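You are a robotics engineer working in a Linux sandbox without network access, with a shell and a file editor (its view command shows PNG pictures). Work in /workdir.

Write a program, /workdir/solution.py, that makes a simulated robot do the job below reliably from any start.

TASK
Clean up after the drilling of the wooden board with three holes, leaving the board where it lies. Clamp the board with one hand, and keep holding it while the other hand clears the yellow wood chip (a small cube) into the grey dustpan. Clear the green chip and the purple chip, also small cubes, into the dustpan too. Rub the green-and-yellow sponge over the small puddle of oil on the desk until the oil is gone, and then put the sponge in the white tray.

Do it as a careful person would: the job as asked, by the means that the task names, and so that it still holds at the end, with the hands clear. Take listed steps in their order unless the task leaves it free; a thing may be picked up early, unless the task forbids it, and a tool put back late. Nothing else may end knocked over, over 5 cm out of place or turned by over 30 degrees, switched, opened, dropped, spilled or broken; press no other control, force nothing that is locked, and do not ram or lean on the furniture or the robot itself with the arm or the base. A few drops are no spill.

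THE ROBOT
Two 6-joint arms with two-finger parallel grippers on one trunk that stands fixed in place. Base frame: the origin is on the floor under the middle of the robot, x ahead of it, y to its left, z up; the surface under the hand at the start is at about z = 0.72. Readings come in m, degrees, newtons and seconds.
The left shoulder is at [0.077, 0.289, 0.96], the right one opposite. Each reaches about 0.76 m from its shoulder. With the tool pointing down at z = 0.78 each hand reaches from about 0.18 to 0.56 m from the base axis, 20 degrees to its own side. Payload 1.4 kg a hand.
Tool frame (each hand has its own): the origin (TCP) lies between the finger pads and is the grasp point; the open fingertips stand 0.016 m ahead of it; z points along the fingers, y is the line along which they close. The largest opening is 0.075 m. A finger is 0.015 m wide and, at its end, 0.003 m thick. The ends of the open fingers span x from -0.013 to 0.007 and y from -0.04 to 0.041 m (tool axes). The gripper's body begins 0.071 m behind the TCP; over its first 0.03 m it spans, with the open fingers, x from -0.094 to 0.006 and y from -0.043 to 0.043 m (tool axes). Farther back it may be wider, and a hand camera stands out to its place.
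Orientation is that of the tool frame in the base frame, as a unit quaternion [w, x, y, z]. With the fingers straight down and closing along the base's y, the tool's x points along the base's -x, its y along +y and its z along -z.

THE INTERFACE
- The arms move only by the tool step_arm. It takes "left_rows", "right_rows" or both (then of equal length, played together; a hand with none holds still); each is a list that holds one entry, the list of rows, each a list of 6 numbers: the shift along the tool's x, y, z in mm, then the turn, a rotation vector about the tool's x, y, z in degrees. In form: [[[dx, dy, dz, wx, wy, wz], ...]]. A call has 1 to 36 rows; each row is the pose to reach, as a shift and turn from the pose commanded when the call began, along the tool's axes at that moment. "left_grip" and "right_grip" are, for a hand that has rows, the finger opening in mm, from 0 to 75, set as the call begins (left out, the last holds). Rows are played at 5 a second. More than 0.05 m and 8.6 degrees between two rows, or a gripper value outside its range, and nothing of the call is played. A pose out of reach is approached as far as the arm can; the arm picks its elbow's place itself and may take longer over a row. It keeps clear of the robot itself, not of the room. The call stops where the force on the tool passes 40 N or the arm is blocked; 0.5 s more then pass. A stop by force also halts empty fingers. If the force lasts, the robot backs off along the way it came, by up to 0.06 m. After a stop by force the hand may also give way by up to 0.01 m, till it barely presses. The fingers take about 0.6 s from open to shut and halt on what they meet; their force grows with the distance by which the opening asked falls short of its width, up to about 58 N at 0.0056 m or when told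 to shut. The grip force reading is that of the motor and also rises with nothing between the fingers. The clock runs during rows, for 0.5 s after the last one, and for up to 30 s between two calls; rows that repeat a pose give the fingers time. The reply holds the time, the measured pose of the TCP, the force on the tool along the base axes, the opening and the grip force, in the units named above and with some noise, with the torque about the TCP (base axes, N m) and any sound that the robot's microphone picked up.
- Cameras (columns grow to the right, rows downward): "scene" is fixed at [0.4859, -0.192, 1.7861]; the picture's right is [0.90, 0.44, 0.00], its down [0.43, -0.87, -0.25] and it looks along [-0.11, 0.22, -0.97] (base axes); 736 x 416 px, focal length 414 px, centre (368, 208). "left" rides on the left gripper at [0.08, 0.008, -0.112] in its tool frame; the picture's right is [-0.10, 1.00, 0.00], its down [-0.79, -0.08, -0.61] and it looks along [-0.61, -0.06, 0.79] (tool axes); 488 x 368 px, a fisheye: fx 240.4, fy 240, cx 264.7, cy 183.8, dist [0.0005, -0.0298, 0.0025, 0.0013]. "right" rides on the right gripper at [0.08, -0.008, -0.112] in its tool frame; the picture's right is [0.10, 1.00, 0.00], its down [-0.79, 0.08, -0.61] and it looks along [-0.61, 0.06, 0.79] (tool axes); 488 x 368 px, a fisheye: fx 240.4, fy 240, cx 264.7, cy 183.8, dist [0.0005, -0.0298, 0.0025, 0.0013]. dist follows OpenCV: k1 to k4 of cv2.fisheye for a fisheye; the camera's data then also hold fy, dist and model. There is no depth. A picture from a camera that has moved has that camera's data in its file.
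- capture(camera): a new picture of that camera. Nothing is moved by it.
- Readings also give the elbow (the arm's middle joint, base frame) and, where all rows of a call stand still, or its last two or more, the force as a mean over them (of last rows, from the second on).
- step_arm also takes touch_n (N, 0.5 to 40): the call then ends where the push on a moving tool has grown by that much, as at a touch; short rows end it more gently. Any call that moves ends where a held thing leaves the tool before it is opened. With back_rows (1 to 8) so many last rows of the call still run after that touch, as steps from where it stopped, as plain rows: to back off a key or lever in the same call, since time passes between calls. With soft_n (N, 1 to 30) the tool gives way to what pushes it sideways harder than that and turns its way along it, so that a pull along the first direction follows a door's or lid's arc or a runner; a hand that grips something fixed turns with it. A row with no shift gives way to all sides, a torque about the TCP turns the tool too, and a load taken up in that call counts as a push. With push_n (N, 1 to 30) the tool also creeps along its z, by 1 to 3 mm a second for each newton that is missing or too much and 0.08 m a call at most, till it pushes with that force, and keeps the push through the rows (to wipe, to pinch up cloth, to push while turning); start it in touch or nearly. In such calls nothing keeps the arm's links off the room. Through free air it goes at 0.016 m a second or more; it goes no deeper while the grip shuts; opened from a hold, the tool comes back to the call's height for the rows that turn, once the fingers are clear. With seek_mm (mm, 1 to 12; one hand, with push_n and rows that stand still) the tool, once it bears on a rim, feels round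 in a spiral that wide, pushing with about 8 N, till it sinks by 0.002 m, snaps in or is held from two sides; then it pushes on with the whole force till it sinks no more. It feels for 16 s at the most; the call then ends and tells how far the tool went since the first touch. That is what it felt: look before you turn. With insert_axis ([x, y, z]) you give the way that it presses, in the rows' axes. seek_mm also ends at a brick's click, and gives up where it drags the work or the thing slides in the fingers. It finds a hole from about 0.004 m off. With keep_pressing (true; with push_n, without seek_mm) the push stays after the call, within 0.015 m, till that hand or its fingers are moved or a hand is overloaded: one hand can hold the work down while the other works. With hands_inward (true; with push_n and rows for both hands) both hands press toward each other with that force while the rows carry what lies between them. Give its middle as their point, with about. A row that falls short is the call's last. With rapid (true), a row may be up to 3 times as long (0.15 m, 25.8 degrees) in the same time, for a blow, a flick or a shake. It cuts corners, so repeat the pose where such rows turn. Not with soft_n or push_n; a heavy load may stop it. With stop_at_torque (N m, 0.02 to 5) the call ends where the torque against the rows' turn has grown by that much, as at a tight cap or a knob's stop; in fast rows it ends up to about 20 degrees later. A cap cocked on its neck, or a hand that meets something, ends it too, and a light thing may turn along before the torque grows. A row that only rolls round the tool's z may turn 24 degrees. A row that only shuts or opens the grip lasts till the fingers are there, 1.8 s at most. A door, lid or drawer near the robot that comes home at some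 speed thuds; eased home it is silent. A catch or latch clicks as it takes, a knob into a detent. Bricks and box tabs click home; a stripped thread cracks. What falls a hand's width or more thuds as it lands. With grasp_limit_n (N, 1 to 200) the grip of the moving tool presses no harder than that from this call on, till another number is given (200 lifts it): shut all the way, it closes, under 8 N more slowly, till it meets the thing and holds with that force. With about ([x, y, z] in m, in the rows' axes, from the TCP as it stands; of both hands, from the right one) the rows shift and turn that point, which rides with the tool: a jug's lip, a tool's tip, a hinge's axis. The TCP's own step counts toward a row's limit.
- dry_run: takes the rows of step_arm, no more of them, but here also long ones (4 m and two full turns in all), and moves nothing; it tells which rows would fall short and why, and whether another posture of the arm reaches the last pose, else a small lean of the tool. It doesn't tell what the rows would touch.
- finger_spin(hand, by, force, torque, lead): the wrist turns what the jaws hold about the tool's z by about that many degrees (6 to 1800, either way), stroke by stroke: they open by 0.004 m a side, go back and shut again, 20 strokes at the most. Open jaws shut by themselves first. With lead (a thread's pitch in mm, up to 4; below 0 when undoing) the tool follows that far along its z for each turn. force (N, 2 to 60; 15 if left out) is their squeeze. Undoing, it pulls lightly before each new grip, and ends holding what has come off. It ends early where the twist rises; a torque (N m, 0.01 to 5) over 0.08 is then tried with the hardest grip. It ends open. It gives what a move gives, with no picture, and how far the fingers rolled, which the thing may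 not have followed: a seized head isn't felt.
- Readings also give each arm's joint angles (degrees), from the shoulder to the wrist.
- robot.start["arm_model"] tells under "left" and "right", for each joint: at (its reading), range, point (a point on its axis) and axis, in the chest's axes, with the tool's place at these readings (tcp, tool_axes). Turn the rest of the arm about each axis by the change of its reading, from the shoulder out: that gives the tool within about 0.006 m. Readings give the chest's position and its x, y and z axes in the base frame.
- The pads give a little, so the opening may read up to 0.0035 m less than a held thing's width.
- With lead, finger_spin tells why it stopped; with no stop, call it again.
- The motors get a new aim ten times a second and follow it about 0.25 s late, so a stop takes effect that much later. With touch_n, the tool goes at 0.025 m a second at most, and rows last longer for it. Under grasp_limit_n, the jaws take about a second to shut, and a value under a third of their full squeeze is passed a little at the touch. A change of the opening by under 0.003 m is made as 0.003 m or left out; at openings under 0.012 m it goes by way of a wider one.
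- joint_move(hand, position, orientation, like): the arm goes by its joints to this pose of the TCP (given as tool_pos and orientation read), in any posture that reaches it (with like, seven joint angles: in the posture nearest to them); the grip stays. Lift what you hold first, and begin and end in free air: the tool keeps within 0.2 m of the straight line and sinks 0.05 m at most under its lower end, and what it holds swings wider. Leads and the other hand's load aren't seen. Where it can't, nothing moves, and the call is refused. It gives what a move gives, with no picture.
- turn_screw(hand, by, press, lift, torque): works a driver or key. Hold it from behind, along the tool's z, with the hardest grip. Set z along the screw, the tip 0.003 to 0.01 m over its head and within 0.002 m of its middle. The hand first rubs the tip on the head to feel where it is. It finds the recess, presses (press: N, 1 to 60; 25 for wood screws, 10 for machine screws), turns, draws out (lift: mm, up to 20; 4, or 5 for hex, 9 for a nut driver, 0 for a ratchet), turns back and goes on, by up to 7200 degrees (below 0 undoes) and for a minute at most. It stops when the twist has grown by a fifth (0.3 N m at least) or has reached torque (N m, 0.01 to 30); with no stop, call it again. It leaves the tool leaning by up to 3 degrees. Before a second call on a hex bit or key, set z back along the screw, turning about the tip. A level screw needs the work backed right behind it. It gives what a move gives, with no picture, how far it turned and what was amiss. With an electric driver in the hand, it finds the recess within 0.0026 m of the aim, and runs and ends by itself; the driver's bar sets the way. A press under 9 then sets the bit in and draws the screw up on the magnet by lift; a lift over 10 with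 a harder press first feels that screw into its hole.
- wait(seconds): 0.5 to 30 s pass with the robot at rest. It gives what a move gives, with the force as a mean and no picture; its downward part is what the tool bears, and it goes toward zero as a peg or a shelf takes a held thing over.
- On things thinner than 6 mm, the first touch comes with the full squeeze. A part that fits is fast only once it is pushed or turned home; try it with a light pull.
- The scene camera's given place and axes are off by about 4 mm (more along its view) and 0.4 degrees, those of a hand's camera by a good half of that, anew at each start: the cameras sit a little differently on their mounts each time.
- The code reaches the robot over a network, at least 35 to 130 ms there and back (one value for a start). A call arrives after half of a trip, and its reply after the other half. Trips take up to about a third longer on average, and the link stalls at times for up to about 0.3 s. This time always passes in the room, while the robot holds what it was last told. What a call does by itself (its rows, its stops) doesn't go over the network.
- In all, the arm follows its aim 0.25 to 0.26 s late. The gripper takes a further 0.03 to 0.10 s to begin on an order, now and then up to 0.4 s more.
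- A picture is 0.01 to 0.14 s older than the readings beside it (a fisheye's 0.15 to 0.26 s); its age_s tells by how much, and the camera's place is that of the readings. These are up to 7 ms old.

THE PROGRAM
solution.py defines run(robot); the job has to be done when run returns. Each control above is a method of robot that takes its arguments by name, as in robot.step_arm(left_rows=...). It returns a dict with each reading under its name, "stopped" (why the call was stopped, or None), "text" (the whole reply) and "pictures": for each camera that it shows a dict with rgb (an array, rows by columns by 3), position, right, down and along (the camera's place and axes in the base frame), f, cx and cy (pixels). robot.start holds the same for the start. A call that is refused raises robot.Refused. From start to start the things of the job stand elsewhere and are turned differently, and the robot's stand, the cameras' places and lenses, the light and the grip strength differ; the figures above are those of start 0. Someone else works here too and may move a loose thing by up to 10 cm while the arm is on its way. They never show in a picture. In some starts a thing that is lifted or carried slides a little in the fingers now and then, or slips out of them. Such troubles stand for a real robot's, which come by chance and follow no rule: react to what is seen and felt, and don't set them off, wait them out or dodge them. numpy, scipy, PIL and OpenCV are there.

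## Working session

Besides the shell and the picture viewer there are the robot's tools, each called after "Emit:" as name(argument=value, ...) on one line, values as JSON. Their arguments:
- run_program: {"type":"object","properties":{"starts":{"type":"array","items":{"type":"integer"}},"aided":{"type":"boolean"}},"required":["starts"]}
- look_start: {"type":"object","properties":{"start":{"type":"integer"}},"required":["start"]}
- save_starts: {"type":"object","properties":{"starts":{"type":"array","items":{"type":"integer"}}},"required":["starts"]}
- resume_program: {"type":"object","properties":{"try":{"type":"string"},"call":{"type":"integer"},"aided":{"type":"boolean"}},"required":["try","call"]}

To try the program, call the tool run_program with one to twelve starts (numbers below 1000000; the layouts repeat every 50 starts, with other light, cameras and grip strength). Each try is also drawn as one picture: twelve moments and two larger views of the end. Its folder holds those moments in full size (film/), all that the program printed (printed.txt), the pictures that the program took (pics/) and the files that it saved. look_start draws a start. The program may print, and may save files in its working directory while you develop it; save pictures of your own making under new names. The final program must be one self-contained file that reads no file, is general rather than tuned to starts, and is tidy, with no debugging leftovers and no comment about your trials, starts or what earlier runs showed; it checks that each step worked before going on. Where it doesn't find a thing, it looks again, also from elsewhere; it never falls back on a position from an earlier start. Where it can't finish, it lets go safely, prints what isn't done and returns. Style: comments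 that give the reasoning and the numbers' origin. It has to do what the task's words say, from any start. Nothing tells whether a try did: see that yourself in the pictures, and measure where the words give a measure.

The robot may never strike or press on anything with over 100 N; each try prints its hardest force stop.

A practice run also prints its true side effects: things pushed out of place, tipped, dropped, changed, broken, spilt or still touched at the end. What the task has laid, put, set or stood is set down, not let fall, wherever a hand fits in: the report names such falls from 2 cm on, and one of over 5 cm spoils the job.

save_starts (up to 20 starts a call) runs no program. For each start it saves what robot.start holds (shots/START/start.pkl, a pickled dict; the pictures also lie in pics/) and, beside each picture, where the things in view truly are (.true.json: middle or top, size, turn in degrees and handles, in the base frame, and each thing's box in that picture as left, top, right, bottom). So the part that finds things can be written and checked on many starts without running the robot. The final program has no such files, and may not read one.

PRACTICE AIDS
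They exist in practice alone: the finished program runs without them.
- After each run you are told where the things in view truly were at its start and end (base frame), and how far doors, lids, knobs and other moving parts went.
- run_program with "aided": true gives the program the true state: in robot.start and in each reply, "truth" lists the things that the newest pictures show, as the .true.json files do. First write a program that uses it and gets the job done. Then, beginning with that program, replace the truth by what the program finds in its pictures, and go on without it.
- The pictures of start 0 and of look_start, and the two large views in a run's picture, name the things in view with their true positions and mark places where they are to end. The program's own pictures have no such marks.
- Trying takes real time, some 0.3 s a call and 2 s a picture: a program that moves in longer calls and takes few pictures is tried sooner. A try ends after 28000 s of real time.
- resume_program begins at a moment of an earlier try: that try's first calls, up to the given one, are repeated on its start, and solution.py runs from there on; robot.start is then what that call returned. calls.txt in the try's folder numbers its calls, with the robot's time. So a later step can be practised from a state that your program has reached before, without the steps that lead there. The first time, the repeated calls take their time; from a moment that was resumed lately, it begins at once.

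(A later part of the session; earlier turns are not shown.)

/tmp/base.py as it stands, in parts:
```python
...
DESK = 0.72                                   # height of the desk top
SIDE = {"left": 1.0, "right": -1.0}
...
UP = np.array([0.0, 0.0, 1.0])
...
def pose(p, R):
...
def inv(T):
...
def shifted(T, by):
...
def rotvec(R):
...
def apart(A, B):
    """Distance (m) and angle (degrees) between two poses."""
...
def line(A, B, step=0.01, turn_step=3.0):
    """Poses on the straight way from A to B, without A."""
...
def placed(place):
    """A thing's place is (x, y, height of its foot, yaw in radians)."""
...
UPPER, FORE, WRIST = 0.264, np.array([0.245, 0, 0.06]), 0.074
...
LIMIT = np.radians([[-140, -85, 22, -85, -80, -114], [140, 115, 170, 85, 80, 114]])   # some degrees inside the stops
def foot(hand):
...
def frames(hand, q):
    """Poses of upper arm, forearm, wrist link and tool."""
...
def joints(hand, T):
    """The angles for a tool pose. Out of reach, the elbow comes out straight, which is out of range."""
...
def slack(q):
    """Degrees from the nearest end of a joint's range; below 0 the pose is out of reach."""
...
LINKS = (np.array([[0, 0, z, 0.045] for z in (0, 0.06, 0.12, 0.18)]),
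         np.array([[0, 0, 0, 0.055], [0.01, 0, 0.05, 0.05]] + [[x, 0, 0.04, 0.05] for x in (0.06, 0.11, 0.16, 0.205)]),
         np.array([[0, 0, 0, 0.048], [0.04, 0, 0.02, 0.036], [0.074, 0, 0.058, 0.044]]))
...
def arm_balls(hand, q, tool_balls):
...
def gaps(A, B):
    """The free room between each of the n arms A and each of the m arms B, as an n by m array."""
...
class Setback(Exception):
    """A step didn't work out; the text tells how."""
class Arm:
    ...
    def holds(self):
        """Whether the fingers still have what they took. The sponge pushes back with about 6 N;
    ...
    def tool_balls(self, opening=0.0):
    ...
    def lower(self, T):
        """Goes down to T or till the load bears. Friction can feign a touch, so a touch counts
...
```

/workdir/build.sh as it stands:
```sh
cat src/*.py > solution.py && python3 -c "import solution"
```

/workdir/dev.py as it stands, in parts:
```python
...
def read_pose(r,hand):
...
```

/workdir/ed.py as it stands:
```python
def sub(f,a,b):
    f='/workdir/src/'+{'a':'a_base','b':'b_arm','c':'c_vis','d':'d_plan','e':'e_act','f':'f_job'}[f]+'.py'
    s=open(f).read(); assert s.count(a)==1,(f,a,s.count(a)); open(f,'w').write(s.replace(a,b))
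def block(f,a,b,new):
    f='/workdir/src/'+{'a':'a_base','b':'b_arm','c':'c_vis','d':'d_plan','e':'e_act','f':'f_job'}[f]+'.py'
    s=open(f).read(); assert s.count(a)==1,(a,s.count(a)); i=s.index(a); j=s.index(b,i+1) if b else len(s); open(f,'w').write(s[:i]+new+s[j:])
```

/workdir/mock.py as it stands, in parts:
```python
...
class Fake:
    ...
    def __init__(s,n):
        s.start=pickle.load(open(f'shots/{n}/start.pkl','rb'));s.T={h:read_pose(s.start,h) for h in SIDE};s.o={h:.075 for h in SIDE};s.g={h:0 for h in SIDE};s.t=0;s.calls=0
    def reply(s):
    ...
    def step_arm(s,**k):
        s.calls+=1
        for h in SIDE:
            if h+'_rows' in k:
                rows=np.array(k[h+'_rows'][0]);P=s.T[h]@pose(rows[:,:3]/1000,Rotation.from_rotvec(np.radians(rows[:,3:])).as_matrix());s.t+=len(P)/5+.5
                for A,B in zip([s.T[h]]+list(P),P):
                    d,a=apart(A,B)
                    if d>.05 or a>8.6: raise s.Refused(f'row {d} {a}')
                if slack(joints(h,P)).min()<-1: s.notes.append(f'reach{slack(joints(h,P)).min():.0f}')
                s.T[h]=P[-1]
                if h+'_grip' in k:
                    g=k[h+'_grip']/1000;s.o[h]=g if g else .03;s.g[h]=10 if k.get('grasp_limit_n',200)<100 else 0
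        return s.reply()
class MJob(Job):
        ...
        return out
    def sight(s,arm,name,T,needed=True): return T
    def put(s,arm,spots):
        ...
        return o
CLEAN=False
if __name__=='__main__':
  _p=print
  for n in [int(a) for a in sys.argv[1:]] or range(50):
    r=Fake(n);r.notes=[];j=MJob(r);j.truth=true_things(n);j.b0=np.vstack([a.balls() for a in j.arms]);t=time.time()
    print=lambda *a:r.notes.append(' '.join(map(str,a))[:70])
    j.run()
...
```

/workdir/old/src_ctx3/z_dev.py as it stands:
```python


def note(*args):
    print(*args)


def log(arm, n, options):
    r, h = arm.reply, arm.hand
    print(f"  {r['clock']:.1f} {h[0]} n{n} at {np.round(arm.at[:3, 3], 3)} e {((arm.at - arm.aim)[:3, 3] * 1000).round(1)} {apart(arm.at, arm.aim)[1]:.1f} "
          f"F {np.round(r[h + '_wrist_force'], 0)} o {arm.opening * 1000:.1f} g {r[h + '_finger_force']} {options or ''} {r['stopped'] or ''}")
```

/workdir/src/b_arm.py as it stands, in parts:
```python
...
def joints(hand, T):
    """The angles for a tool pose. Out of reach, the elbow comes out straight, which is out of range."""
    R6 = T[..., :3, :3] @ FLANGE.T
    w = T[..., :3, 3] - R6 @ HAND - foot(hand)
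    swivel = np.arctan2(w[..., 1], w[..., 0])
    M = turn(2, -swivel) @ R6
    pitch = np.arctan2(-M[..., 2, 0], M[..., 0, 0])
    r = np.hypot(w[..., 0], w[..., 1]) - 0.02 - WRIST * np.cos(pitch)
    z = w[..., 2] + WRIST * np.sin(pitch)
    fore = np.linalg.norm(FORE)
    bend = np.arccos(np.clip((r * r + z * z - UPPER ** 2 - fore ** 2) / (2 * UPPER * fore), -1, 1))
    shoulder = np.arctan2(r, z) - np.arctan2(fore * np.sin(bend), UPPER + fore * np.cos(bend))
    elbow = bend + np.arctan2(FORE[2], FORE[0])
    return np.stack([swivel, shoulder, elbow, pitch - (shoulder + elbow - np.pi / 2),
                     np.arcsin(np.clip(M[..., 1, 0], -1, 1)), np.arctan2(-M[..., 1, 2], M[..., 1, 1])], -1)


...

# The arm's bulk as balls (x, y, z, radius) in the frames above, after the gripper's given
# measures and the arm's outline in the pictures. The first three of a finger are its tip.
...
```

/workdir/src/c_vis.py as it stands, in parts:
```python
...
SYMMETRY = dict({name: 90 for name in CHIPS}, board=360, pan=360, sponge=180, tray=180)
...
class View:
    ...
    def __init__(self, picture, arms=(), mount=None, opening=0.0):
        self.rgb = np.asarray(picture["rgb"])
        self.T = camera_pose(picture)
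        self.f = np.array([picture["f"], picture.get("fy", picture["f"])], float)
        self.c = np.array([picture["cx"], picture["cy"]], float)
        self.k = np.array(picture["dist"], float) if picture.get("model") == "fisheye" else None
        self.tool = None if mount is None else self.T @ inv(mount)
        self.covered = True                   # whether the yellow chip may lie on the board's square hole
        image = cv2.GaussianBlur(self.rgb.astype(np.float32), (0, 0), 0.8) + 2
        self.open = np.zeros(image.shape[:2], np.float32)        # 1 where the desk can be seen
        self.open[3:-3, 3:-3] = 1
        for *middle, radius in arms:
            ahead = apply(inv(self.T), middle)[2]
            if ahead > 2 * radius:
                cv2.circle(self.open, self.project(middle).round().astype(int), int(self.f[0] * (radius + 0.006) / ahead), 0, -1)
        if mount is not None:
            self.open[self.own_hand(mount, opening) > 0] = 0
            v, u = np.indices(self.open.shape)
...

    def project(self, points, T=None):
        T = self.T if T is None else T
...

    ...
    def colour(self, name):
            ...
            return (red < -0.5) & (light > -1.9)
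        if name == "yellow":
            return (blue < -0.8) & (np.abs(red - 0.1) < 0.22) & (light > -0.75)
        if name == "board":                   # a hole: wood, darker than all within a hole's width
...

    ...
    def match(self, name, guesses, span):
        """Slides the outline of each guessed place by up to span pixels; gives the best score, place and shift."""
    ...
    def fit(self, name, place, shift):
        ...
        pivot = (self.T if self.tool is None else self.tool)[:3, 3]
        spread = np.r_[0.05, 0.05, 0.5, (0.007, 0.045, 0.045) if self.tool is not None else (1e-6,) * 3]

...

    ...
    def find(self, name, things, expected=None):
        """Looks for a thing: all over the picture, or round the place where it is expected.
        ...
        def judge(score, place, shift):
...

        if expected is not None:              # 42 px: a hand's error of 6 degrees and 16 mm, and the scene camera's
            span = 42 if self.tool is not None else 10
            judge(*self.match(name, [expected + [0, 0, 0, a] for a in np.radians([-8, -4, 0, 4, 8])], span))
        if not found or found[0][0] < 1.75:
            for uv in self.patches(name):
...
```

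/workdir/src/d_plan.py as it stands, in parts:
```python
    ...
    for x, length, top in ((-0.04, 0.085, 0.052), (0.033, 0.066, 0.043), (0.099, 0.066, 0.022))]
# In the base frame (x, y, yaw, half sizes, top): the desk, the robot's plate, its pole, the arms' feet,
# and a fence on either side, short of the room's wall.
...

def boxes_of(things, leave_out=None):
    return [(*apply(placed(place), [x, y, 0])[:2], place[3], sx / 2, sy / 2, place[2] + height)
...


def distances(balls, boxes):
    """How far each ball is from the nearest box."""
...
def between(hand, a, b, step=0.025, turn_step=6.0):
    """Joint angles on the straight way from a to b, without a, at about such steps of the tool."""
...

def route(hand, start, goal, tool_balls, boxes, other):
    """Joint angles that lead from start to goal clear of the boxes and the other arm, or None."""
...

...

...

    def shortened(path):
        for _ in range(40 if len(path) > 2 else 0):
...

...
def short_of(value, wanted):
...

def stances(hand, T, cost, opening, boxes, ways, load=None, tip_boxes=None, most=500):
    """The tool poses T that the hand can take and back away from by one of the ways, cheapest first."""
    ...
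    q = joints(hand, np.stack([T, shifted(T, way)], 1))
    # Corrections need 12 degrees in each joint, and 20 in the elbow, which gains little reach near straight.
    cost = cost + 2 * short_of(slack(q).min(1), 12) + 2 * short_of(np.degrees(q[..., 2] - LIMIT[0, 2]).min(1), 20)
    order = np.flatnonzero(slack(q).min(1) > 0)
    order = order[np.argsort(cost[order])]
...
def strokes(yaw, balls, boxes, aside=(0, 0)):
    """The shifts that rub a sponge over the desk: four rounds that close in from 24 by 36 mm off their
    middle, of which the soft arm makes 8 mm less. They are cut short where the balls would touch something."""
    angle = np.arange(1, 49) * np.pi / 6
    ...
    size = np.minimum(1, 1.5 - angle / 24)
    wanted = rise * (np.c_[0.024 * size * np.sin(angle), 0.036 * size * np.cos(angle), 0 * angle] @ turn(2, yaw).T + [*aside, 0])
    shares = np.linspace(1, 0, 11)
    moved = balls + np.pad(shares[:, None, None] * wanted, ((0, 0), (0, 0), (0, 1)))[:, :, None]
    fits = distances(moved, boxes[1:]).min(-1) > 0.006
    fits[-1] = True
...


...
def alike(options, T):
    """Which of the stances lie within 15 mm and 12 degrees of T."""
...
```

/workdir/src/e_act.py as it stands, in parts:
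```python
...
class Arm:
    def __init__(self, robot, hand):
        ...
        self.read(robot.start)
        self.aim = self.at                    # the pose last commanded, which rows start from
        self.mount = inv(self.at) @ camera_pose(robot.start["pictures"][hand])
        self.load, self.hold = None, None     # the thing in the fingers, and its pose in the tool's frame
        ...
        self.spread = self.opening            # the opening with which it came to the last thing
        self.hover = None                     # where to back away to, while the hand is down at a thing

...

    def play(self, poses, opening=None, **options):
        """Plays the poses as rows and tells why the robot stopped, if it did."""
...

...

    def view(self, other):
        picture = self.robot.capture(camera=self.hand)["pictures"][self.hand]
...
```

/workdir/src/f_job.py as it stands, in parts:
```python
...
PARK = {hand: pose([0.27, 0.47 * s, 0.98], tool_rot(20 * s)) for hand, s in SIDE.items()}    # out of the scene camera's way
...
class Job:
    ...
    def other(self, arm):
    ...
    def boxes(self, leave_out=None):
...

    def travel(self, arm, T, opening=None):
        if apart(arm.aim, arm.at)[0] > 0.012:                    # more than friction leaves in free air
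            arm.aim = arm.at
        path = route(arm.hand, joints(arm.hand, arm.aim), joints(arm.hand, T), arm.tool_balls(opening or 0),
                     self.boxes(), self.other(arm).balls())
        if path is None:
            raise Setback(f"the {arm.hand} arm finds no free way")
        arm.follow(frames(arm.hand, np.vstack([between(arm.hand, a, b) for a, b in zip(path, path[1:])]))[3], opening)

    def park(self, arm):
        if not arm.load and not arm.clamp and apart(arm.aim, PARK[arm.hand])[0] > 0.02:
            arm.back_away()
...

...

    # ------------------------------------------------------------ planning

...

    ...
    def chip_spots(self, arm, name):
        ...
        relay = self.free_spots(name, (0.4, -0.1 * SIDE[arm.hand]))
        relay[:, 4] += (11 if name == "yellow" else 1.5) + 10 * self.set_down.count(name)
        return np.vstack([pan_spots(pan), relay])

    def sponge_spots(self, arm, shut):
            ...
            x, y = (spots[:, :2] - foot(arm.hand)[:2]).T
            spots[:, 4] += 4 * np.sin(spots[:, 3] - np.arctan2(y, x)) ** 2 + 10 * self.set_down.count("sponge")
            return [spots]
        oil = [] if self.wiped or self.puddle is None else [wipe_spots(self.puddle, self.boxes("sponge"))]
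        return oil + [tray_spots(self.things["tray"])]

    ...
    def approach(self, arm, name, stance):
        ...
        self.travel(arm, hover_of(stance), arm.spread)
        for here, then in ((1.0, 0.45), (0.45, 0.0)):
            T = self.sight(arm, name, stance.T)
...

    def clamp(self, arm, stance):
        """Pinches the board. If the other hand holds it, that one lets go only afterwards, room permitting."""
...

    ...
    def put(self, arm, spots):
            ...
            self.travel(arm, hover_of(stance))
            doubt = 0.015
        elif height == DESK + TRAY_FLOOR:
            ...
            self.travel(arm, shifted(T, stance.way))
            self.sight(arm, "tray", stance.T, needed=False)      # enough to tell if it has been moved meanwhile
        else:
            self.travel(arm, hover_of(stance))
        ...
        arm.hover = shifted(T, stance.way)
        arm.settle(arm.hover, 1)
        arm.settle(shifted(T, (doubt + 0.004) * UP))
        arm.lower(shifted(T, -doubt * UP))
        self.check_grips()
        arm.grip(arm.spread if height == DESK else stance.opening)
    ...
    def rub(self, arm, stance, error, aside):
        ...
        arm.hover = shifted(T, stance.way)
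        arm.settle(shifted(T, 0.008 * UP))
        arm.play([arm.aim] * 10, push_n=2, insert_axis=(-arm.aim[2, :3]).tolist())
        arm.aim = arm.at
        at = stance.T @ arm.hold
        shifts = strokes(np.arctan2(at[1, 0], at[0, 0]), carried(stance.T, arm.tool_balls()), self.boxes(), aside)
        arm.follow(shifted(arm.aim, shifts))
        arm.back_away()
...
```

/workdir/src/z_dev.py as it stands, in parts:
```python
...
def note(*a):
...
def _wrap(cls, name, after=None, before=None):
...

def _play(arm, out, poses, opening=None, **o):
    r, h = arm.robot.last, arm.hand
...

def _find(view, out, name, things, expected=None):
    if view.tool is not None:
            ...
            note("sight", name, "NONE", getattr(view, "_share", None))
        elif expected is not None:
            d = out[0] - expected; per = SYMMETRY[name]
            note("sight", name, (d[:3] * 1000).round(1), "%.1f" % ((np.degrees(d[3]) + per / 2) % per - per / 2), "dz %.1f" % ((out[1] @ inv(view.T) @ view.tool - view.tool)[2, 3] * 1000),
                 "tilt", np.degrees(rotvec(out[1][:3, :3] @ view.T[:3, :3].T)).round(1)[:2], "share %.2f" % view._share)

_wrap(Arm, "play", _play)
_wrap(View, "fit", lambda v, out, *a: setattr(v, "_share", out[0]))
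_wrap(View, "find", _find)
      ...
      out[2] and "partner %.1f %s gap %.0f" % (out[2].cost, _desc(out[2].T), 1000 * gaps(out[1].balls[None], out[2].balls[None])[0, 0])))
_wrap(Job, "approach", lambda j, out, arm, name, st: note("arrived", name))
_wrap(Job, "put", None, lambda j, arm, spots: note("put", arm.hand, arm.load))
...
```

```bash
cd /workdir; cp -r src old/src_017
python3 - <<'EOF'
from ed import *
sub('b','"""The angles for a tool pose. Out of reach, the elbow comes out straight, which is out of range."""','"""The angles for a tool pose. Out of reach, the elbow comes out 5 degrees from straight, beyond its limit."""')
sub('b','/ (2 * UPPER * fore), -1, 1))','/ (2 * UPPER * fore), -1, 0.996))')
sub('b','''# The arm's bulk as balls''','''def spare(q):
    """How much farther the arm could reach, in m."""
    return (UPPER + np.linalg.norm(FORE)) * (1 - np.cos((q[..., 2] - np.arctan2(FORE[2], FORE[0])) / 2))


def friction(hand, T):
    """By how much each joint stops short of its command, as measured with small steps to and fro.
    The shoulder's share grows with the reach."""
    return np.radians([0.2, 0.2 + 1.07 * np.linalg.norm(T[:2, 3] - foot(hand)[:2]), 0.25, 0.2, 0.25, 0.3])


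# The arm's bulk as balls''')

sub('c','return (blue < -0.8) & (np.abs(red - 0.1) < 0.22) & (light > -0.75)','return (blue < -0.8 + np.clip(1.75 * light, -0.7, 0)) & (np.abs(red - 0.1) < 0.22) & (light > -1.3)')
sub('c','''        if name == "yellow":
''','''        if name == "yellow":                  # in the shade, lit by the desk, wood is nearly as yellow
''')
sub('c','(0.007, 0.045, 0.045)','(0.009, 0.045, 0.045)')
sub('c','''        if expected is not None:              # 42 px: a hand's error of 6 degrees and 16 mm, and the scene camera's
            span = 42 if self.tool is not None else 10
            judge(*self.match(name, [expected + [0, 0, 0, a] for a in np.radians([-8, -4, 0, 4, 8])], span))
''','''        if expected is not None:
            judge(*self.match(name, [expected + [0, 0, 0, a] for a in np.radians([-8, -4, 0, 4, 8])], self.doubt))
''')
sub('c','''        self.covered = True  ''','''        self.doubt = 10 if mount is None else 54                 # px; a hand is off by up to 6 degrees and 25 mm
        self.covered = True  ''')
sub('c','''    def project(self, points, T=None):''','''    def correct(self, shift, swing):
        """Takes over the hand's error as a look from nearby has shown it."""
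        true = pose(self.tool[:3, 3] + shift, swing @ self.tool[:3, :3])
        self.T, self.tool, self.doubt = true @ inv(self.tool) @ self.T, true, 24

    def project(self, points, T=None):''')

block('d','# In the base frame (x, y, yaw','def boxes_of','''# In the base frame (x, y, yaw, half sizes, top): the desk; the robot's plate, with the 15 mm that the robot
# keeps off it; its pole, the arms' feet, and a fence on either side, short of the room's wall.
FIXED = [(0, 0, 0, 9, 9, DESK), (0, 0, 0, 0.165, 0.45, 0.9), (0, 0, 0, 0.06, 0.08, 2.0)] + [
    box for s in (1, -1) for box in ((0.06, 0.3 * s, 0, 0.04, 0.04, 1.0), (0, 1.68 * s, 0, 9, 1, 9))]
GUARD = 0.012        # the robot itself halts an arm this near to the other one
MARGIN = 0.025       # a hand is up to 20 mm from where it is read
# The room to keep over the desk's things on the way, and how steeply it is gained from a tighter end.
# A leaning hand's camera hangs low and may be tilted 12 mm lower still, so the wider one comes first.
WIDE, NARROW = (0.042, 0.6), (MARGIN, 0.1)


''')
block('d','def route(','    def shortened(','''def route(hand, start, goal, tool_balls, boxes, other, berth=NARROW):
    """Joint angles that lead from start to goal clear of the boxes and the other arm, or None."""
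    rng = np.random.default_rng(0)
    margin, slope = np.transpose([berth, NARROW])

    def room(q):
        """To the desk with its things, and to the robot."""
        balls = arm_balls(hand, q, tool_balls)
        desk, robot = (distances(balls[:, :-len(LINKS[0])], part).min(1) for part in (boxes[:1] + boxes[len(FIXED):], FIXED[1:]))
        return np.c_[desk, np.minimum(robot, gaps(other[None], balls)[0] - GUARD)]

    ends = np.array([start, goal])
    end_poses, end_room, end_slack = frames(hand, ends)[3], room(ends), min(0, slack(ends).min())

    def clear(a, b):
        q = between(hand, a, b, 0.015, 5.0)
        away = np.linalg.norm(frames(hand, q)[3][:, None, :3, 3] - end_poses[:, :3, 3], axis=-1)
        wanted = np.minimum(margin, (end_room - 0.003 + slope * away[..., None]).min(1))
        return slack(b) >= end_slack and np.all(room(q) > wanted)

''')
sub('d','''def stances(''','''def strain(q):
    """The cost of leaving the joints less than 12 degrees, or the arm less than 30 mm, for corrections."""
    return 2 * short_of(slack(q), 12) + 3 * short_of(spare(q), 0.03)


def stances(''')
sub('d','''    # Corrections need 12 degrees in each joint, and 20 in the elbow, which gains little reach near straight.
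    cost = cost + 2 * short_of(slack(q).min(1), 12) + 2 * short_of(np.degrees(q[..., 2] - LIMIT[0, 2]).min(1), 20)
''','''    cost = cost + strain(q).max(1)
''')
sub('d','''four rounds that close in from 24 by 36 mm off their
    middle, of which the soft arm makes 8 mm less. They are cut short where the balls would touch something."""''','''four rounds that close in from 21 by 32 mm off their
    middle. They are cut short where the balls would come within 10 mm of something."""''')
sub('d','np.c_[0.024 * size * np.sin(angle), 0.036 * size','np.c_[0.021 * size * np.sin(angle), 0.032 * size')
sub('d','.min(-1) > 0.006','.min(-1) > 0.01')

sub('e','''        self.aim = self.at                    # the pose last commanded, which rows start from
''','''        self.lead = np.zeros(6)               # by how much the joints' commands are ahead of their readings
''')
sub('e','''        self.hover = None  ''','''        self.sighting = None                  # of its last look: the thing's place, and the hand's shift and swing
        self.hover = None  ''')
block('e','    def play(','    def view(','''    def step(self, rows, opening=None, **options):
        """One call of step_arm. Tells why the robot stopped, if it did."""
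        if opening is not None:
            options[self.hand + "_grip"] = opening * 1000
        reply = self.robot.step_arm(**{self.hand + "_rows": [np.round(rows, 3).tolist()]}, **options)
        self.read(reply)
        if reply["stopped"]:
            self.lead = np.zeros(6)
        return reply["stopped"]

    def play(self, poses, opening):
        """Takes the reading through the poses. Each joint is commanded ahead by its friction; that lead
        changes sides within 0.2 degrees of turning back."""
        q = joints(self.hand, np.array([self.at, *poses]))
        aims = [frames(self.hand, q[0] + self.lead)[3]]
        for T, before, now in zip(poses, q, q[1:]):
            lag = friction(self.hand, T)
            self.lead = np.clip(self.lead + lag * np.degrees(now - before) / 0.1, -lag, lag)
            aims += line(aims[-1], frames(self.hand, now + self.lead)[3], 0.048, 8.4)    # a row's limits
        aims = np.array(aims + aims[-1:])     # the last one twice, to be at rest for a picture
        for i in range(0, len(aims) - 1, 24):                    # 24 rows turn by less than half a turn
            steps = inv(aims[i]) @ aims[i + 1:i + 25]
            stopped = self.step(np.c_[steps[:, :3, 3] * 1000, np.degrees(rotvec(steps[:, :3, :3]))], opening)
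            if stopped or apart(aims[i + len(steps)], self.at)[0] > 0.04:
                return stopped or "it fell short"
        return None

    def follow(self, poses, opening=None):
        for _ in range(5):
            stopped = self.play(poses, opening)
            if self.load and not self.holds():
                raise Setback(f"the {self.hand} hand has lost the {self.load}")
            if not stopped:
                return
            if "left the tool" not in stopped:                   # the soft sponge sets that stop off while it is held
                break
            nearest = np.argmin([apart(T, self.at)[0] for T in poses])
            poses = poses[min(nearest + 1, len(poses) - 1):]
        raise Setback(f"the {self.hand} arm was stopped: {stopped}")

    def settle(self, T, within=0.002):
        """Goes straight to T, and takes up what is left if that is more than wanted."""
        for leeway in (within, max(within, 0.003), max(within, 0.004)):
            distance, angle = apart(self.at, T)
            if distance > leeway or angle > 500 * leeway:
                self.follow(line(self.at, T, 0.012))

    def press(self, rows):
        """Sinks by up to 3 mm a row till the load bears. Unlike a stop at a touch, this isn't fooled by friction."""
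        self.step(np.zeros((rows, 6)), push_n=2, insert_axis=(-self.at[2, :3]).tolist())

    def grip(self, opening, force=200):
        self.step(np.zeros((1, 6)), opening, grasp_limit_n=force)

    def back_away(self):
        if self.hover is not None:
            hover, self.hover = self.hover, None
            self.settle(hover, 0.012)

''')

block('f','    def travel(','    def park(','''    def travel(self, arm, T, opening=None):
        for berth in (WIDE, NARROW):
            path = route(arm.hand, joints(arm.hand, arm.at), joints(arm.hand, T), arm.tool_balls(opening or 0),
                         self.boxes(), self.other(arm).balls(), berth)
            if path:
                q = np.vstack([between(arm.hand, a, b) for a, b in zip(path, path[1:])])
                return arm.follow(frames(arm.hand, q)[3], opening)
        raise Setback(f"the {arm.hand} arm finds no free way")

''')
sub('f','apart(arm.aim, PARK[arm.hand])','apart(arm.at, PARK[arm.hand])')
block('f','    def sight(','    # ------------------------------------------------------------ planning','''    def sight(self, arm, name, T, again=False, needed=True):
        """Looks at a thing with the hand's camera, maybe again from nearby. T is a pose planned for the
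        thing's known place; gives what the hand has to read in order to lie so to the thing as it truly is."""
        view = arm.view(self.other(arm))
        read = view.tool
        known = expected = self.things[name]
        if again:
            expected = arm.sighting[0]
            view.correct(*arm.sighting[1:])
        found = view.find(name, self.things, expected)
        if found:
            place, true = found[0], found[1] @ inv(arm.mount)
            period = np.radians(SYMMETRY[name])
            place[3] = known[3] + (place[3] - known[3] + period / 2) % period - period / 2
            if np.linalg.norm(place[:3] - known[:3]) > 0.035 or abs(place[3] - known[3]) > 0.3:     # beyond both cameras' errors
                self.things[name] = place
                raise Setback(f"the {name} has been moved")
            arm.sighting = (place, true[:3, 3] - read[:3, 3], true[:3, :3] @ read[:3, :3].T)
        elif needed:
            del self.things[name]
            raise Setback(f"the {arm.hand} hand doesn't see the {name}")
        place, shift, swing = arm.sighting
        seen = placed(place) @ inv(placed(known)) @ T
        # A few degrees matter less than reach and room: near their ends, the turn is left out.
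        turns = Rotation.from_rotvec(np.outer((1, 0.5, 0), rotvec(swing.T @ seen[:3, :3] @ T[:3, :3].T))).as_matrix()
        options = pose(seen[:3, 3] - shift, turns @ T[:3, :3])
        q = joints(arm.hand, options)
        room = gaps(self.other(arm).balls()[None], arm_balls(arm.hand, q, arm.tool_balls()))[0]
        return options[np.argmin([0, 0.3, 1.2] + 6 * short_of(room - GUARD, 0.03) + strain(q))]

''')
block('f','        for here, then in','    def clamp(self','''        arm.hover = shifted(self.sight(arm, name, stance.T), stance.way)
        arm.settle(arm.hover, 0.004)
        arm.settle(shifted(arm.hover, -0.5 * stance.way), 0.004)
        # If the second look fails twice at this stance, the view is to blame, and the first one has to do.
        T = self.sight(arm, name, stance.T, again=True, needed=sum(alike([stance], T)[0] for T in self.tried) < 2)
        arm.hover = shifted(T, stance.way)
        arm.settle(shifted(T, 0.5 * stance.way), 0.004)
        arm.settle(T)
        if apart(arm.at, T)[0] > 0.007:       # half of the room that the open fingers leave on either side
            raise Setback(f"the {arm.hand} hand doesn't get to the {name}")

''')
sub('f','''            self.sight(arm, "tray", stance.T, needed=False)      # enough to tell if it has been moved meanwhile
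''','''            self.sight(arm, "tray", stance.T, again=True, needed=False)          # to tell if it has been moved meanwhile
''')
sub('f','''        arm.settle(arm.hover, 1)
        arm.settle(shifted(T, (doubt + 0.004) * UP))
        arm.lower(shifted(T, -doubt * UP))
''','''        arm.settle(arm.hover, 0.004)
        arm.settle(shifted(T, doubt * UP), 0.004)
        arm.press(round(2 * doubt / 0.003) + 4)
''')
sub('f','            doubt = 0.015','            doubt = 0.02')
sub('f','''        arm.settle(shifted(T, 0.008 * UP))
        arm.play([arm.aim] * 10, push_n=2, insert_axis=(-arm.aim[2, :3]).tolist())
        arm.aim = arm.at
''','''        arm.settle(shifted(T, 0.008 * UP), 0.004)
        arm.press(10)
''')
sub('f','arm.follow(shifted(arm.aim, shifts))','arm.follow(shifted(arm.at, shifts))')
sub('f','''            spots[:, 4] += 4 * np.sin(spots[:, 3] - np.arctan2(y, x)) ** 2 + 10 * self.set_down.count("sponge")
            return [spots]
''','''            spots[:, 4] += 4 * np.sin(spots[:, 3] - np.arctan2(y, x)) ** 2 + 10 * self.set_down.count("sponge")
            return [spots if self.set_down.count("sponge") < 3 else []]
''')

s=open('src/z_dev.py').read()
i=s.index('def _play(');j=s.index('def _find(')
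s=s[:i]+'''def _line(arm, n, e, out, o=()):
    r, h = arm.robot.last, arm.hand
    note(f"  [{arm.robot.n}] {r['clock']:.1f} {h[0]} n{n} at {np.round(arm.at[:3, 3], 3)} {e} "
         f"F {np.round(r[h + '_wrist_force'], 0)} o {arm.opening * 1000:.1f} g {arm.squeeze} {[k for k in o if k != 'insert_axis'] or ''} {(out or '')[:60]}")
    if "out of reach" in r["text"] or out and "left the tool" not in out:
        note("TEXT", " | ".join(l for l in r["text"].split("\\n") if "reach" in l or "stop" in l or h + "_joint" in l or "sound" in l)[:400])
    for l in r["text"].split("\\n"):
        if "sound" in l or "heard" in l:
            note("SOUND", l)


def _play(arm, out, poses, opening):
    _line(arm, len(poses), f"e {((arm.at - poses[-1])[:3, 3] * 1000).round(1)} {apart(arm.at, poses[-1])[1]:.1f}", out)


def _step(arm, out, rows, opening=None, **o):
    if o:
        _line(arm, len(rows), "", out, o)


'''+s[j:]
s=s.replace('_wrap(Arm, "play", _play)','_wrap(Arm, "play", _play)\n_wrap(Arm, "step", _step)')
s=s.replace('''_wrap(Job, "approach"''','''_route = route


def route(*a):
    t = _time.process_time()
    out = _route(*a)
    if len(a) == 7 and (out is None or _time.process_time() - t > 1):
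        note("route", a[0], a[6], out and len(out), "%.1fs" % (_time.process_time() - t))
    return out


_wrap(Job, "approach"''')
open('src/z_dev.py','w').write(s)

s=open('mock.py').read()
s=s.replace("s.T={h:read_pose(s.start,h) for h in SIDE};","s.T={h:read_pose(s.start,h) for h in SIDE};s.A=dict(s.T);")
s=s.replace("P=s.T[h]@pose","P=s.A[h]@pose").replace("zip([s.T[h]]+list(P),P)","zip([s.A[h]]+list(P),P)")
s=s.replace("                s.T[h]=P[-1]\n","""                q=joints(h,s.T[h])
                for B,a in zip(P,joints(h,P)): d=friction(h,B);q=np.clip(q,a-d,a+d)
                s.A[h]=P[-1];s.T[h]=frames(h,q)[3]
""").replace("if slack(joints(h,P)).min()<-1:","if slack(joints(h,P)).min()<-2:")
s=s.replace("def sight(s,arm,name,T,needed=True)","def sight(s,arm,name,T,again=False,needed=True)")
s=s.replace("CLEAN=False","""CLEAN=False
_route=route
def route(*a):
    t=time.time();o=_route(*a)
    if len(a)==7 and (o is None or time.time()-t>3): r.notes.append(f"route{a[6][0]}{'!' if o is None else ''} {time.time()-t:.0f}s")
    return o""")
open('mock.py','w').write(s)
EOF
sh build.sh; grep -n "\.aim" src/*.py; python3 t27.py; (python3 mock.py $(seq 0 2 48) > /tmp/m0.txt 2>&1 &  python3 mock.py $(seq 1 2 49) > /tmp/m1.txt 2>&1; wait); sort -n /tmp/m0.txt /tmp/m1.txt | sed -e 's/ | / /g' | cut -c1-220
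```

```text
{'board': (45, [6.5, 0.3], [13.9, 0.8]), 'pan': (46, [7.1, 0.4], [17.8, 1.0]), 'sponge': (47, [6.7, 0.5], [13.1, 1.4]), 'yellow': (46, [7.9, 1.5], [28.5, 5.2]), 'green': (46, [6.8, 1.4], [14.6, 4.9]), 'purple': (50, [6.6, 1.0], [15.7, 4.0]), 'tray': (36, [6.4, 0.3], [13.2, 1.2])}
1 board wrong [109. 180.] 0.5; 1 pan none 0.9; 4 board wrong [88. 38.] 0.5; 4 yellow none 1.0; 9 pan none 0.6; 15 board wrong [110. 178.] 0.0; 15 tray wrong [519.  89.] 0.2; 15 green wrong [350.  42.] 0.8; 35 tray wrong [35. 89.] 0.5; 40 board wrong [113. 180.] 0.5; 40 tray wrong [37. 89.] 0.5; 49 board wrong [349. 151.] 0.7
0 l:yel 2.7 gap41 l:gre 0.7 l:pur 1.1 r:spo 1.2 ok  8s
1 l:yel 0.7 gap59 l:gre 0.7 l:pur 1.3 r:spo 1.5 ok  11s
2 l:yel 7.5 h-13 l55 gap21 r:yel 14.4 h+17 l40 gap62 route0.042! 2s l:gre 0.7 l:pur 2.5 r:spo 1.2 ok  18s
3 l:yel 15.2 h-104 l60 gap19 r:yel 13.5 h+61 l45 gap45 @[ 0.33 -0.  ] l:yel 1.1 gap98 12s l:gre 0.7 l:pur 3.6 h-42 l50 r:spo 1.2 ok ['yellow'] 30s
4 l:yel 4.4 h-36 l45 gap61 8s r:yel 14.2 h+54 l40 gap58 9s l:gre 0.7 l:pur 0.9 r:spo 1.2 ok  22s
5 l:yel 0.8 gap55 l:gre 0.7 l:pur 2.2 r:spo 1.2 ok  11s
6 l:yel 10.2 h-32 l60 gap18 r:yel 14.7 h+28 l40 gap62 l:gre 0.7 l:pur 0.9 r:spo 3.8 h-1 l5 ok  22s
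7 l:yel 4.9 h-38 l50 gap63 r:yel 18.2 h+52 l45 gap60 l:gre 0.7 l:pur 1.2 r:spo 1.3 ok  16s
8 l:yel 1.2 gap62 l:gre 0.7 l:pur 1.7 r:spo 1.5 ok  9s
9 l:yel 0.7 gap58 8s l:gre 0.7 l:pur 3.1 h-20 l40 r:spo 4.4 h+47 l20 l:spo inf ok  12s
10 l:yel 0.9 gap55 9s l:gre 0.7 l:pur 3.7 h-60 l50 r:spo 1.2 ok  13s
11 l:yel 1.2 gap60 l:gre 0.7 l:pur 2.7 r:spo 1.2 ok  11s
12 l:yel 10.9 h-84 l60 gap26 r:yel 14.3 h+81 l40 gap57 l:gre 0.6 l:pur 5.4 h-32 l50 r:pur 5.4 h+13 l40 r:spo 1.2 ok  12s
13 l:yel 1.0 gap54 l:gre 0.7 l:pur inf r:pur 11.4 h+40 l55 @[ 0.45 -0.15] l:pur 0.8 r:spo 3.5 h+93 l30 ok ['purple'] 11s
14 l:yel 0.7 gap59 9s l:gre 0.7 l:pur 1.0 r:spo 2.4 ok  12s
15 l:yel 0.7 gap59 10s l:gre 0.7 l:pur 0.8 r:spo inf l:spo inf Setback: no hand has a way to take the sponge to the tray r:spo inf l:spo inf Setback: no hand has a way to take the sponge to the tray r:spo inf l:spo inf S
16 l:yel 0.8 gap55 l:gre 0.7 l:pur 4.6 h-55 l50 r:pur 3.2 h+5 l40 r:spo 1.2 ok  10s
17 l:yel 0.7 gap59 8s l:gre 1.5 l:pur 1.1 r:spo 1.2 ok  13s
18 l:yel 5.0 h-35 l50 gap60 r:yel 18.7 h+55 l50 gap62 l:gre 0.7 l:pur 0.9 r:spo 1.2 ok  13s
19 l:yel 1.1 gap57 l:gre 0.8 l:pur 5.4 h-20 l50 r:pur 3.3 h+25 l40 @[0.39 0.12] l:pur 1.0 r:spo 1.2 ok ['purple'] 9s
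20 l:yel 6.2 h-25 l55 gap52 r:yel 12.8 h-10 l40 gap61 l:gre 2.0 l:pur 3.0 r:spo 1.2 ok  14s
21 l:yel 0.7 gap59 l:gre 0.7 l:pur 1.0 r:spo 1.3 ok  10s
22 l:yel 13.9 h-47 l65 gap34 r:yel 17.3 h+58 l55 gap39 l:gre 0.7 l:pur 3.8 h+19 l50 r:spo 5.4 h+32 l35 l:spo inf @[ 0.57 -0.27] r:spo 1.2 ok ['sponge'] 6s
23 l:yel 1.6 gap47 l:gre 0.7 l:pur 0.7 r:spo 1.2 ok  9s
24 l:yel 1.2 gap62 l:gre 0.7 l:pur 3.8 h-27 l50 r:spo 1.3 ok  6s
25 l:yel 11.4 h-39 l60 gap31 r:yel inf l:gre 0.7 l:pur 5.6 h-2 l50 r:pur 3.5 h-2 l50 @[0.42 0.09] l:pur 1.3 r:spo 5.3 h+33 l35 l:spo inf @[ 0.48 -0.06] r:spo 1.5 ok ['purple', 'sponge'] 6s
26 l:yel 1.9 gap52 l:gre 0.7 l:pur 0.9 r:spo 1.2 ok  9s
27 l:yel 10.2 h-46 l45 gap53 r:yel 25.7 h+44 l55 gap25 l:gre 0.6 l:pur 10.3 h-41 l55 r:pur inf r:spo 1.4 ok  9s
28 l:yel 7.6 h-12 l60 gap24 r:yel 13.6 h-57 l25 gap56 route0.042! 2s l:gre 0.7 l:pur 4.5 h-43 l45 r:pur 1.6 r:spo 1.2 ok  22s
29 l:yel 1.1 gap52 l:gre 0.7 l:pur 0.8 r:spo 5.6 h-38 l35 l:spo inf @[ 0.51 -0.15] r:spo 1.3 ok ['sponge'] 9s
30 l:yel inf r:yel 13.8 h+47 l40 gap58 @[ 0.42 -0.15] l:yel 2.5 gap47 l:gre 0.9 l:pur inf r:pur 3.7 h+36 l45 @[0.42 0.09] l:pur 0.9 r:spo 6.5 h-40 l35 l:spo inf @[0.42 0.12] r:spo 19.1 h+105 l50 l:spo 15.0 h+15 l35 @[0.4
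31 l:yel 7.3 h-34 l55 gap42 r:yel inf l:gre 0.7 l:pur 1.0 r:spo 1.2 ok  10s
32 l:yel 1.9 gap54 l:gre 0.7 l:pur 3.4 h-45 l35 r:spo 1.3 ok  6s
33 l:yel 4.6 h-63 l50 gap61 r:yel 22.2 h+27 l60 gap31 l:gre 0.9 l:pur 3.3 h+10 l50 r:spo 1.3 ok  13s
34 l:yel 1.0 gap60 l:gre 0.7 l:pur 1.6 r:spo 1.3 ok  9s
35 l:yel 10.0 h-12 l60 gap18 20s r:yel 13.4 h+48 l35 gap58 route0.042! 2s l:gre 0.6 l:pur 2.0 r:spo 1.2 ok  40s
36 l:yel 4.4 h-46 l45 gap64 r:yel 16.8 h+44 l40 gap58 l:gre 0.8 l:pur 4.4 h-19 l45 r:pur 8.4 h+11 l40 r:spo 1.6 ok  12s
37 l:yel 4.9 h-39 l60 gap39 r:yel inf l:gre 0.7 l:pur 0.8 r:spo 1.3 ok  8s
38 l:yel 1.3 gap59 l:gre 0.7 l:pur 2.5 r:spo 1.3 ok  6s
39 l:yel 8.6 h+3 l60 gap20 11s r:yel 13.4 h+48 l35 gap58 10s route0.042! 1s route0.042! 2s l:gre 0.6 l:pur 7.8 h-19 l50 r:pur 8.4 h+26 l50 r:spo 1.2 ok  34s
40 l:yel 10.2 h-112 l25 gap27 8s r:yel 13.1 h-37 l5 gap59 13s l:gre 0.7 l:pur 1.3 r:spo 1.8 ok  24s
41 l:yel 1.5 gap52 l:gre 0.7 l:pur 0.8 r:spo 1.2 ok  10s
42 l:yel 0.8 gap55 l:gre 0.7 l:pur 1.1 r:spo 1.2 ok  11s
43 l:yel 2.3 gap61 l:gre 0.7 l:pur 10.4 h-18 l55 r:pur inf r:spo 1.2 ok  9s
44 l:yel inf r:yel 12.6 h+35 l45 gap58 @[0.39 0.06] l:yel 1.1 gap63 l:gre 0.7 l:pur 3.6 h-34 l35 r:spo 1.2 ok ['yellow'] 22s
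45 l:yel 3.1 h-6 l55 gap49 l:gre 0.6 l:pur 2.1 r:spo 1.2 ok  11s
46 l:yel 1.2 gap60 l:gre 2.1 l:pur 3.0 h-59 l50 r:spo 1.4 ok  11s
47 l:yel 0.7 gap59 l:gre 1.8 l:pur 1.9 r:spo 1.2 ok  12s
48 l:yel 4.6 h-44 l50 gap68 r:yel 20.8 h-59 l-10 gap32 l:gre 0.7 l:pur 0.8 r:spo 1.5 ok  12s
49 l:yel 4.6 h-38 l60 gap36 r:yel 15.2 h+52 l30 gap49 l:gre 0.8 l:pur 9.5 h-24 l50 r:pur 4.2 h+21 l35 @[0.39 0.06] l:pur 1.4 r:spo 1.2 ok ['purple'] 7s
```

```bash
cd /workdir; python3 - <<'EOF'
from ed import *
sub('f','(11 if name == "yellow" else 1.5)','(15 if name == "yellow" else 1.5)')
EOF
sh build.sh
```

```text
(no output)
```

Emit:
run_program(starts=[8,22,30,12,13,35])

```text
start 8: the program ran to its end; ended at 196 s after 113 calls; force stops 0; side effects: none; picture: runs/021_start8/film.png
truly, at the start (base frame, m): fitting board middle [0.512, -0.035, 0.733], turned -134.0 degrees; yellow block middle [0.462, 0.014, 0.761], turned -89.0 degrees; dustpan top [0.441, 0.297, 0.725], turned -168.0 degrees; green block middle [0.274, 0.07, 0.735], turned 120.0 degrees; purple block middle [0.631, 0.11, 0.735], turned 31.0 degrees; sponge middle [0.418, -0.277, 0.736]; tray top [0.276, -0.191, 0.724], turned 0.0 degrees; sorting tray middle [0.276, -0.191, 0.736], turned 0.0 degrees; dustpan middle [0.478, 0.305, 0.752], turned -168.0 degrees
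truly, at the end (base frame, m): fitting board middle [0.513, -0.035, 0.733], turned -135.0 degrees; yellow block middle [0.444, 0.298, 0.739], turned -88.0 degrees; dustpan top [0.441, 0.297, 0.725], turned -168.0 degrees; green block middle [0.431, 0.356, 0.739], turned -75.0 degrees; purple block middle [0.454, 0.235, 0.739], turned -60.0 degrees; sponge middle [0.282, -0.197, 0.74]; tray top [0.276, -0.191, 0.724], turned 0.0 degrees; dustpan middle [0.478, 0.305, 0.752], turned -168.0 degrees; sorting tray middle [0.276, -0.191, 0.736], turned 0.0 degrees; ream of paper middle [0.57, 0.62, 0.746], turned 170.0 degrees
truly, parts that move: top black filing cabinet drawer slides from 0 (shut) to 415 (open) mm: 0 at the start, 0 to 0 on the way, 0 at the end; pedestal top drawer slides from 0 (shut) to 400 (open) mm: 0 at the start, 0 to 0 on the way, 0 at the end
The job is done.

start 22: the program ran to its end; ended at 320 s after 173 calls; force stops 0; side effects: none; picture: runs/021_start22/film.png
truly, at the start (base frame, m): fitting board middle [0.613, -0.123, 0.733], turned 103.0 degrees; yellow block middle [0.681, -0.108, 0.761], turned 148.0 degrees; dustpan top [0.596, 0.278, 0.725], turned -178.0 degrees; green block middle [0.452, -0.005, 0.735], turned -50.0 degrees; purple block middle [0.681, 0.11, 0.735], turned -56.0 degrees; sponge middle [0.668, -0.294, 0.736]; tray top [0.385, -0.29, 0.724], turned 54.0 degrees; sorting tray middle [0.385, -0.29, 0.736], turned 54.0 degrees; dustpan middle [0.634, 0.279, 0.752], turned -178.0 degrees
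truly, at the end (base frame, m): fitting board middle [0.617, -0.126, 0.733], turned 102.0 degrees; yellow block middle [0.6, 0.273, 0.739], turned 75.0 degrees; dustpan top [0.596, 0.278, 0.725], turned -178.0 degrees; green block middle [0.596, 0.342, 0.739], turned -89.0 degrees; purple block middle [0.595, 0.21, 0.739], turned -106.0 degrees; sponge middle [0.386, -0.291, 0.74]; tray top [0.385, -0.29, 0.724], turned 54.0 degrees; USB cable middle [0.361, 0.66, 0.722]; sorting tray middle [0.385, -0.29, 0.736], turned 54.0 degrees; USB cable connector middle [0.366, 0.669, 0.723], turned 0.0 degrees; USB cable connector middle [0.307, 0.718, 0.723], turned 180.0 degrees
truly, parts that move: pedestal top drawer slides from 0 (shut) to 400 (open) mm: 0 at the start, 0 to 0 on the way, 0 at the end; top black filing cabinet drawer slides from 0 (shut) to 415 (open) mm: 0 at the start, 0 to 0 on the way, 0 at the end
The job is done.

start 30: the program ran to its end; ended at 438 s after 261 calls; force stops 0; side effects: none; picture: runs/021_start30/film.png
truly, at the start (base frame, m): fitting board middle [0.531, -0.065, 0.733], turned 2.0 degrees; yellow block middle [0.534, -0.135, 0.761], turned 47.0 degrees; dustpan top [0.68, 0.29, 0.725], turned 176.0 degrees; green block middle [0.369, 0.004, 0.735], turned 62.0 degrees; purple block middle [0.687, -0.106, 0.735], turned -129.0 degrees; sponge middle [0.633, -0.295, 0.736]; tray top [0.462, -0.288, 0.724], turned 107.0 degrees; sorting tray middle [0.462, -0.288, 0.736], turned 107.0 degrees
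truly, at the end (base frame, m): fitting board middle [0.528, -0.065, 0.733], turned 3.0 degrees; yellow block middle [0.657, 0.29, 0.739], turned 166.0 degrees; dustpan top [0.68, 0.29, 0.725], turned 176.0 degrees; green block middle [0.653, 0.221, 0.739], turned 177.0 degrees; purple block middle [0.666, 0.355, 0.739], turned 1.0 degrees; sponge middle [0.423, 0.168, 0.736]; tray top [0.462, -0.288, 0.724], turned 107.0 degrees; USB cable middle [0.361, 0.66, 0.722]; USB cable connector middle [0.366, 0.669, 0.723], turned 0.0 degrees; sorting tray middle [0.462, -0.288, 0.736], turned 107.0 degrees
truly, parts that move: top black filing cabinet drawer slides from 0 (shut) to 415 (open) mm: 0 at the start, 0 to 0 on the way, 0 at the end
Setback: the sponge can't be taken across its width
Setback: no hand has a way to take the sponge to the tray
Setback: no hand has a way to take the sponge to the tray
Setback: no hand has a way to take the sponge to the tray
Setback: no hand has a way to take the sponge to the tray
Setback: no hand has a way to take the sponge to the tray
Setback: no hand has a way to take the sponge to the tray
Setback: no hand has a way to take the sponge to the tray
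Setback: no hand has a way to take the sponge to the tray
Setback: no hand has a way to take the sponge to the tray
Setback: no hand has a way to take the sponge to the tray
Setback: no hand has a way to take the sponge to the tray
Setback: no hand has a way to take the sponge to the tray
Setback: no hand has a way to take the sponge to the tray
Setback: no hand has a way to take the sponge to the tray
Setback: no hand has a way to take the sponge to the tray
Setback: no hand has a way to take the sponge to the tray
Setback: no hand has a way to take the sponge to the tray
Setback: no hand has a way to take the sponge to the tray
Setback: no hand has a way to take the sponge to the tray
Setback: no hand has a way to take the sponge to the tray
Setback: no hand has a way to take the sponge to the tray
Setback: no hand has a way to take the sponge to the tray
Setback: no hand has a way to take the sponge to the tray
Setback: no hand has a way to take the sponge to the tray
Setback: no hand has a way to take the sponge to the tray
Setback: no hand has a way to take the sponge to the tray
Setback: no hand has a way to take the sponge to the tray
Not done: the oil isn't wiped up; the sponge isn't in the tray.

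start 12: the program ran to its end; ended at 255 s after 144 calls; force stops 0; side effects: none; picture: runs/021_start12/film.png
truly, at the start (base frame, m): fitting board middle [0.53, -0.043, 0.733], turned 36.0 degrees; yellow block middle [0.571, -0.1, 0.761], turned 81.0 degrees; dustpan top [0.497, 0.214, 0.725], turned 4.0 degrees; green block middle [0.346, -0.001, 0.735], turned -101.0 degrees; purple block middle [0.659, -0.031, 0.735], turned 13.0 degrees; sponge middle [0.534, -0.309, 0.736]; tray top [0.365, -0.254, 0.724], turned -89.0 degrees; sorting tray middle [0.365, -0.254, 0.736], turned -89.0 degrees; dustpan middle [0.459, 0.211, 0.752], turned 4.0 degrees
truly, at the end (base frame, m): fitting board middle [0.53, -0.043, 0.733], turned 36.0 degrees; yellow block middle [0.499, 0.24, 0.739], turned 104.0 degrees; dustpan top [0.498, 0.213, 0.725], turned 4.0 degrees; green block middle [0.51, 0.163, 0.739], turned 47.0 degrees; purple block middle [0.458, 0.188, 0.738], turned -180.0 degrees; sponge middle [0.368, -0.257, 0.74]; tray top [0.365, -0.254, 0.724], turned -89.0 degrees; USB cable middle [0.311, 0.66, 0.722]; USB cable connector middle [0.316, 0.67, 0.723], turned 0.0 degrees; sorting tray middle [0.365, -0.254, 0.736], turned -89.0 degrees; USB cable connector middle [0.257, 0.718, 0.723], turned 180.0 degrees; dustpan middle [0.46, 0.211, 0.752], turned 4.0 degrees; ream of paper middle [0.62, 0.57, 0.746], turned 170.0 degrees
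truly, parts that move: top black filing cabinet drawer slides from 0 (shut) to 415 (open) mm: 0 at the start, 0 to 0 on the way, 0 at the end
The job is done.

start 13: the program ran to its end; ended at 241 s after 140 calls; force stops 0; side effects: none; picture: runs/021_start13/film.png
truly, at the start (base frame, m): fitting board middle [0.522, 0.0, 0.733], turned 114.0 degrees; yellow block middle [0.586, 0.029, 0.761], turned 159.0 degrees; dustpan top [0.445, 0.226, 0.725], turned 3.0 degrees; green block middle [0.316, -0.046, 0.735], turned 68.0 degrees; purple block middle [0.718, -0.019, 0.735], turned 40.0 degrees; sponge middle [0.582, -0.203, 0.736]; tray top [0.391, -0.331, 0.724], turned -159.0 degrees; sorting tray middle [0.391, -0.331, 0.736], turned -159.0 degrees; dustpan middle [0.407, 0.224, 0.752], turned 3.0 degrees
truly, at the end (base frame, m): fitting board middle [0.522, 0.0, 0.733], turned 114.0 degrees; yellow block middle [0.45, 0.23, 0.739], turned -148.0 degrees; dustpan top [0.445, 0.226, 0.725], turned 3.0 degrees; green block middle [0.45, 0.166, 0.739], turned 105.0 degrees; purple block middle [0.441, 0.289, 0.739], turned -179.0 degrees; sponge middle [0.396, -0.325, 0.74]; tray top [0.392, -0.331, 0.724], turned -159.0 degrees; USB cable middle [0.311, 0.61, 0.722]; USB cable connector middle [0.316, 0.62, 0.723], turned 0.0 degrees; sorting tray middle [0.392, -0.331, 0.736], turned -159.0 degrees; dustpan middle [0.407, 0.224, 0.752], turned 3.0 degrees; ream of paper middle [0.62, 0.52, 0.746], turned 170.0 degrees
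truly, parts that move: top black filing cabinet drawer slides from 0 (shut) to 415 (open) mm: 0 at the start, 0 to 0 on the way, 0 at the end
The job is done.

start 35: the program ran to its end; ended at 367 s after 173 calls; force stops 0; side effects: none; picture: runs/021_start35/film.png
truly, at the start (base frame, m): fitting board middle [0.446, -0.102, 0.733], turned 3.0 degrees; yellow block middle [0.45, -0.172, 0.761], turned 48.0 degrees; dustpan top [0.446, 0.191, 0.725], turned 8.0 degrees; green block middle [0.302, -0.008, 0.735], turned -50.0 degrees; purple block middle [0.531, -0.074, 0.735], turned -153.0 degrees; sponge middle [0.505, -0.277, 0.736]; tray top [0.272, -0.337, 0.724], turned 87.0 degrees; sorting tray middle [0.272, -0.337, 0.736], turned 87.0 degrees; dustpan middle [0.409, 0.185, 0.752], turned 8.0 degrees
truly, at the end (base frame, m): fitting board middle [0.446, -0.104, 0.733], turned 3.0 degrees; yellow block middle [0.447, 0.213, 0.739], turned 1.0 degrees; dustpan top [0.446, 0.191, 0.725], turned 8.0 degrees; green block middle [0.447, 0.149, 0.739], turned 46.0 degrees; purple block middle [0.401, 0.252, 0.738], turned -75.0 degrees; sponge middle [0.271, -0.328, 0.74]; tray top [0.272, -0.337, 0.724], turned 87.0 degrees; sorting tray middle [0.272, -0.337, 0.736], turned 87.0 degrees; USB cable middle [0.261, 0.61, 0.722]; ream of paper middle [0.57, 0.52, 0.746], turned 170.0 degrees; dustpan middle [0.409, 0.185, 0.752], turned 8.0 degrees
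Setback: the hand on the board is in the way
Setback: the hand on the board is in the way
The job is done.
```

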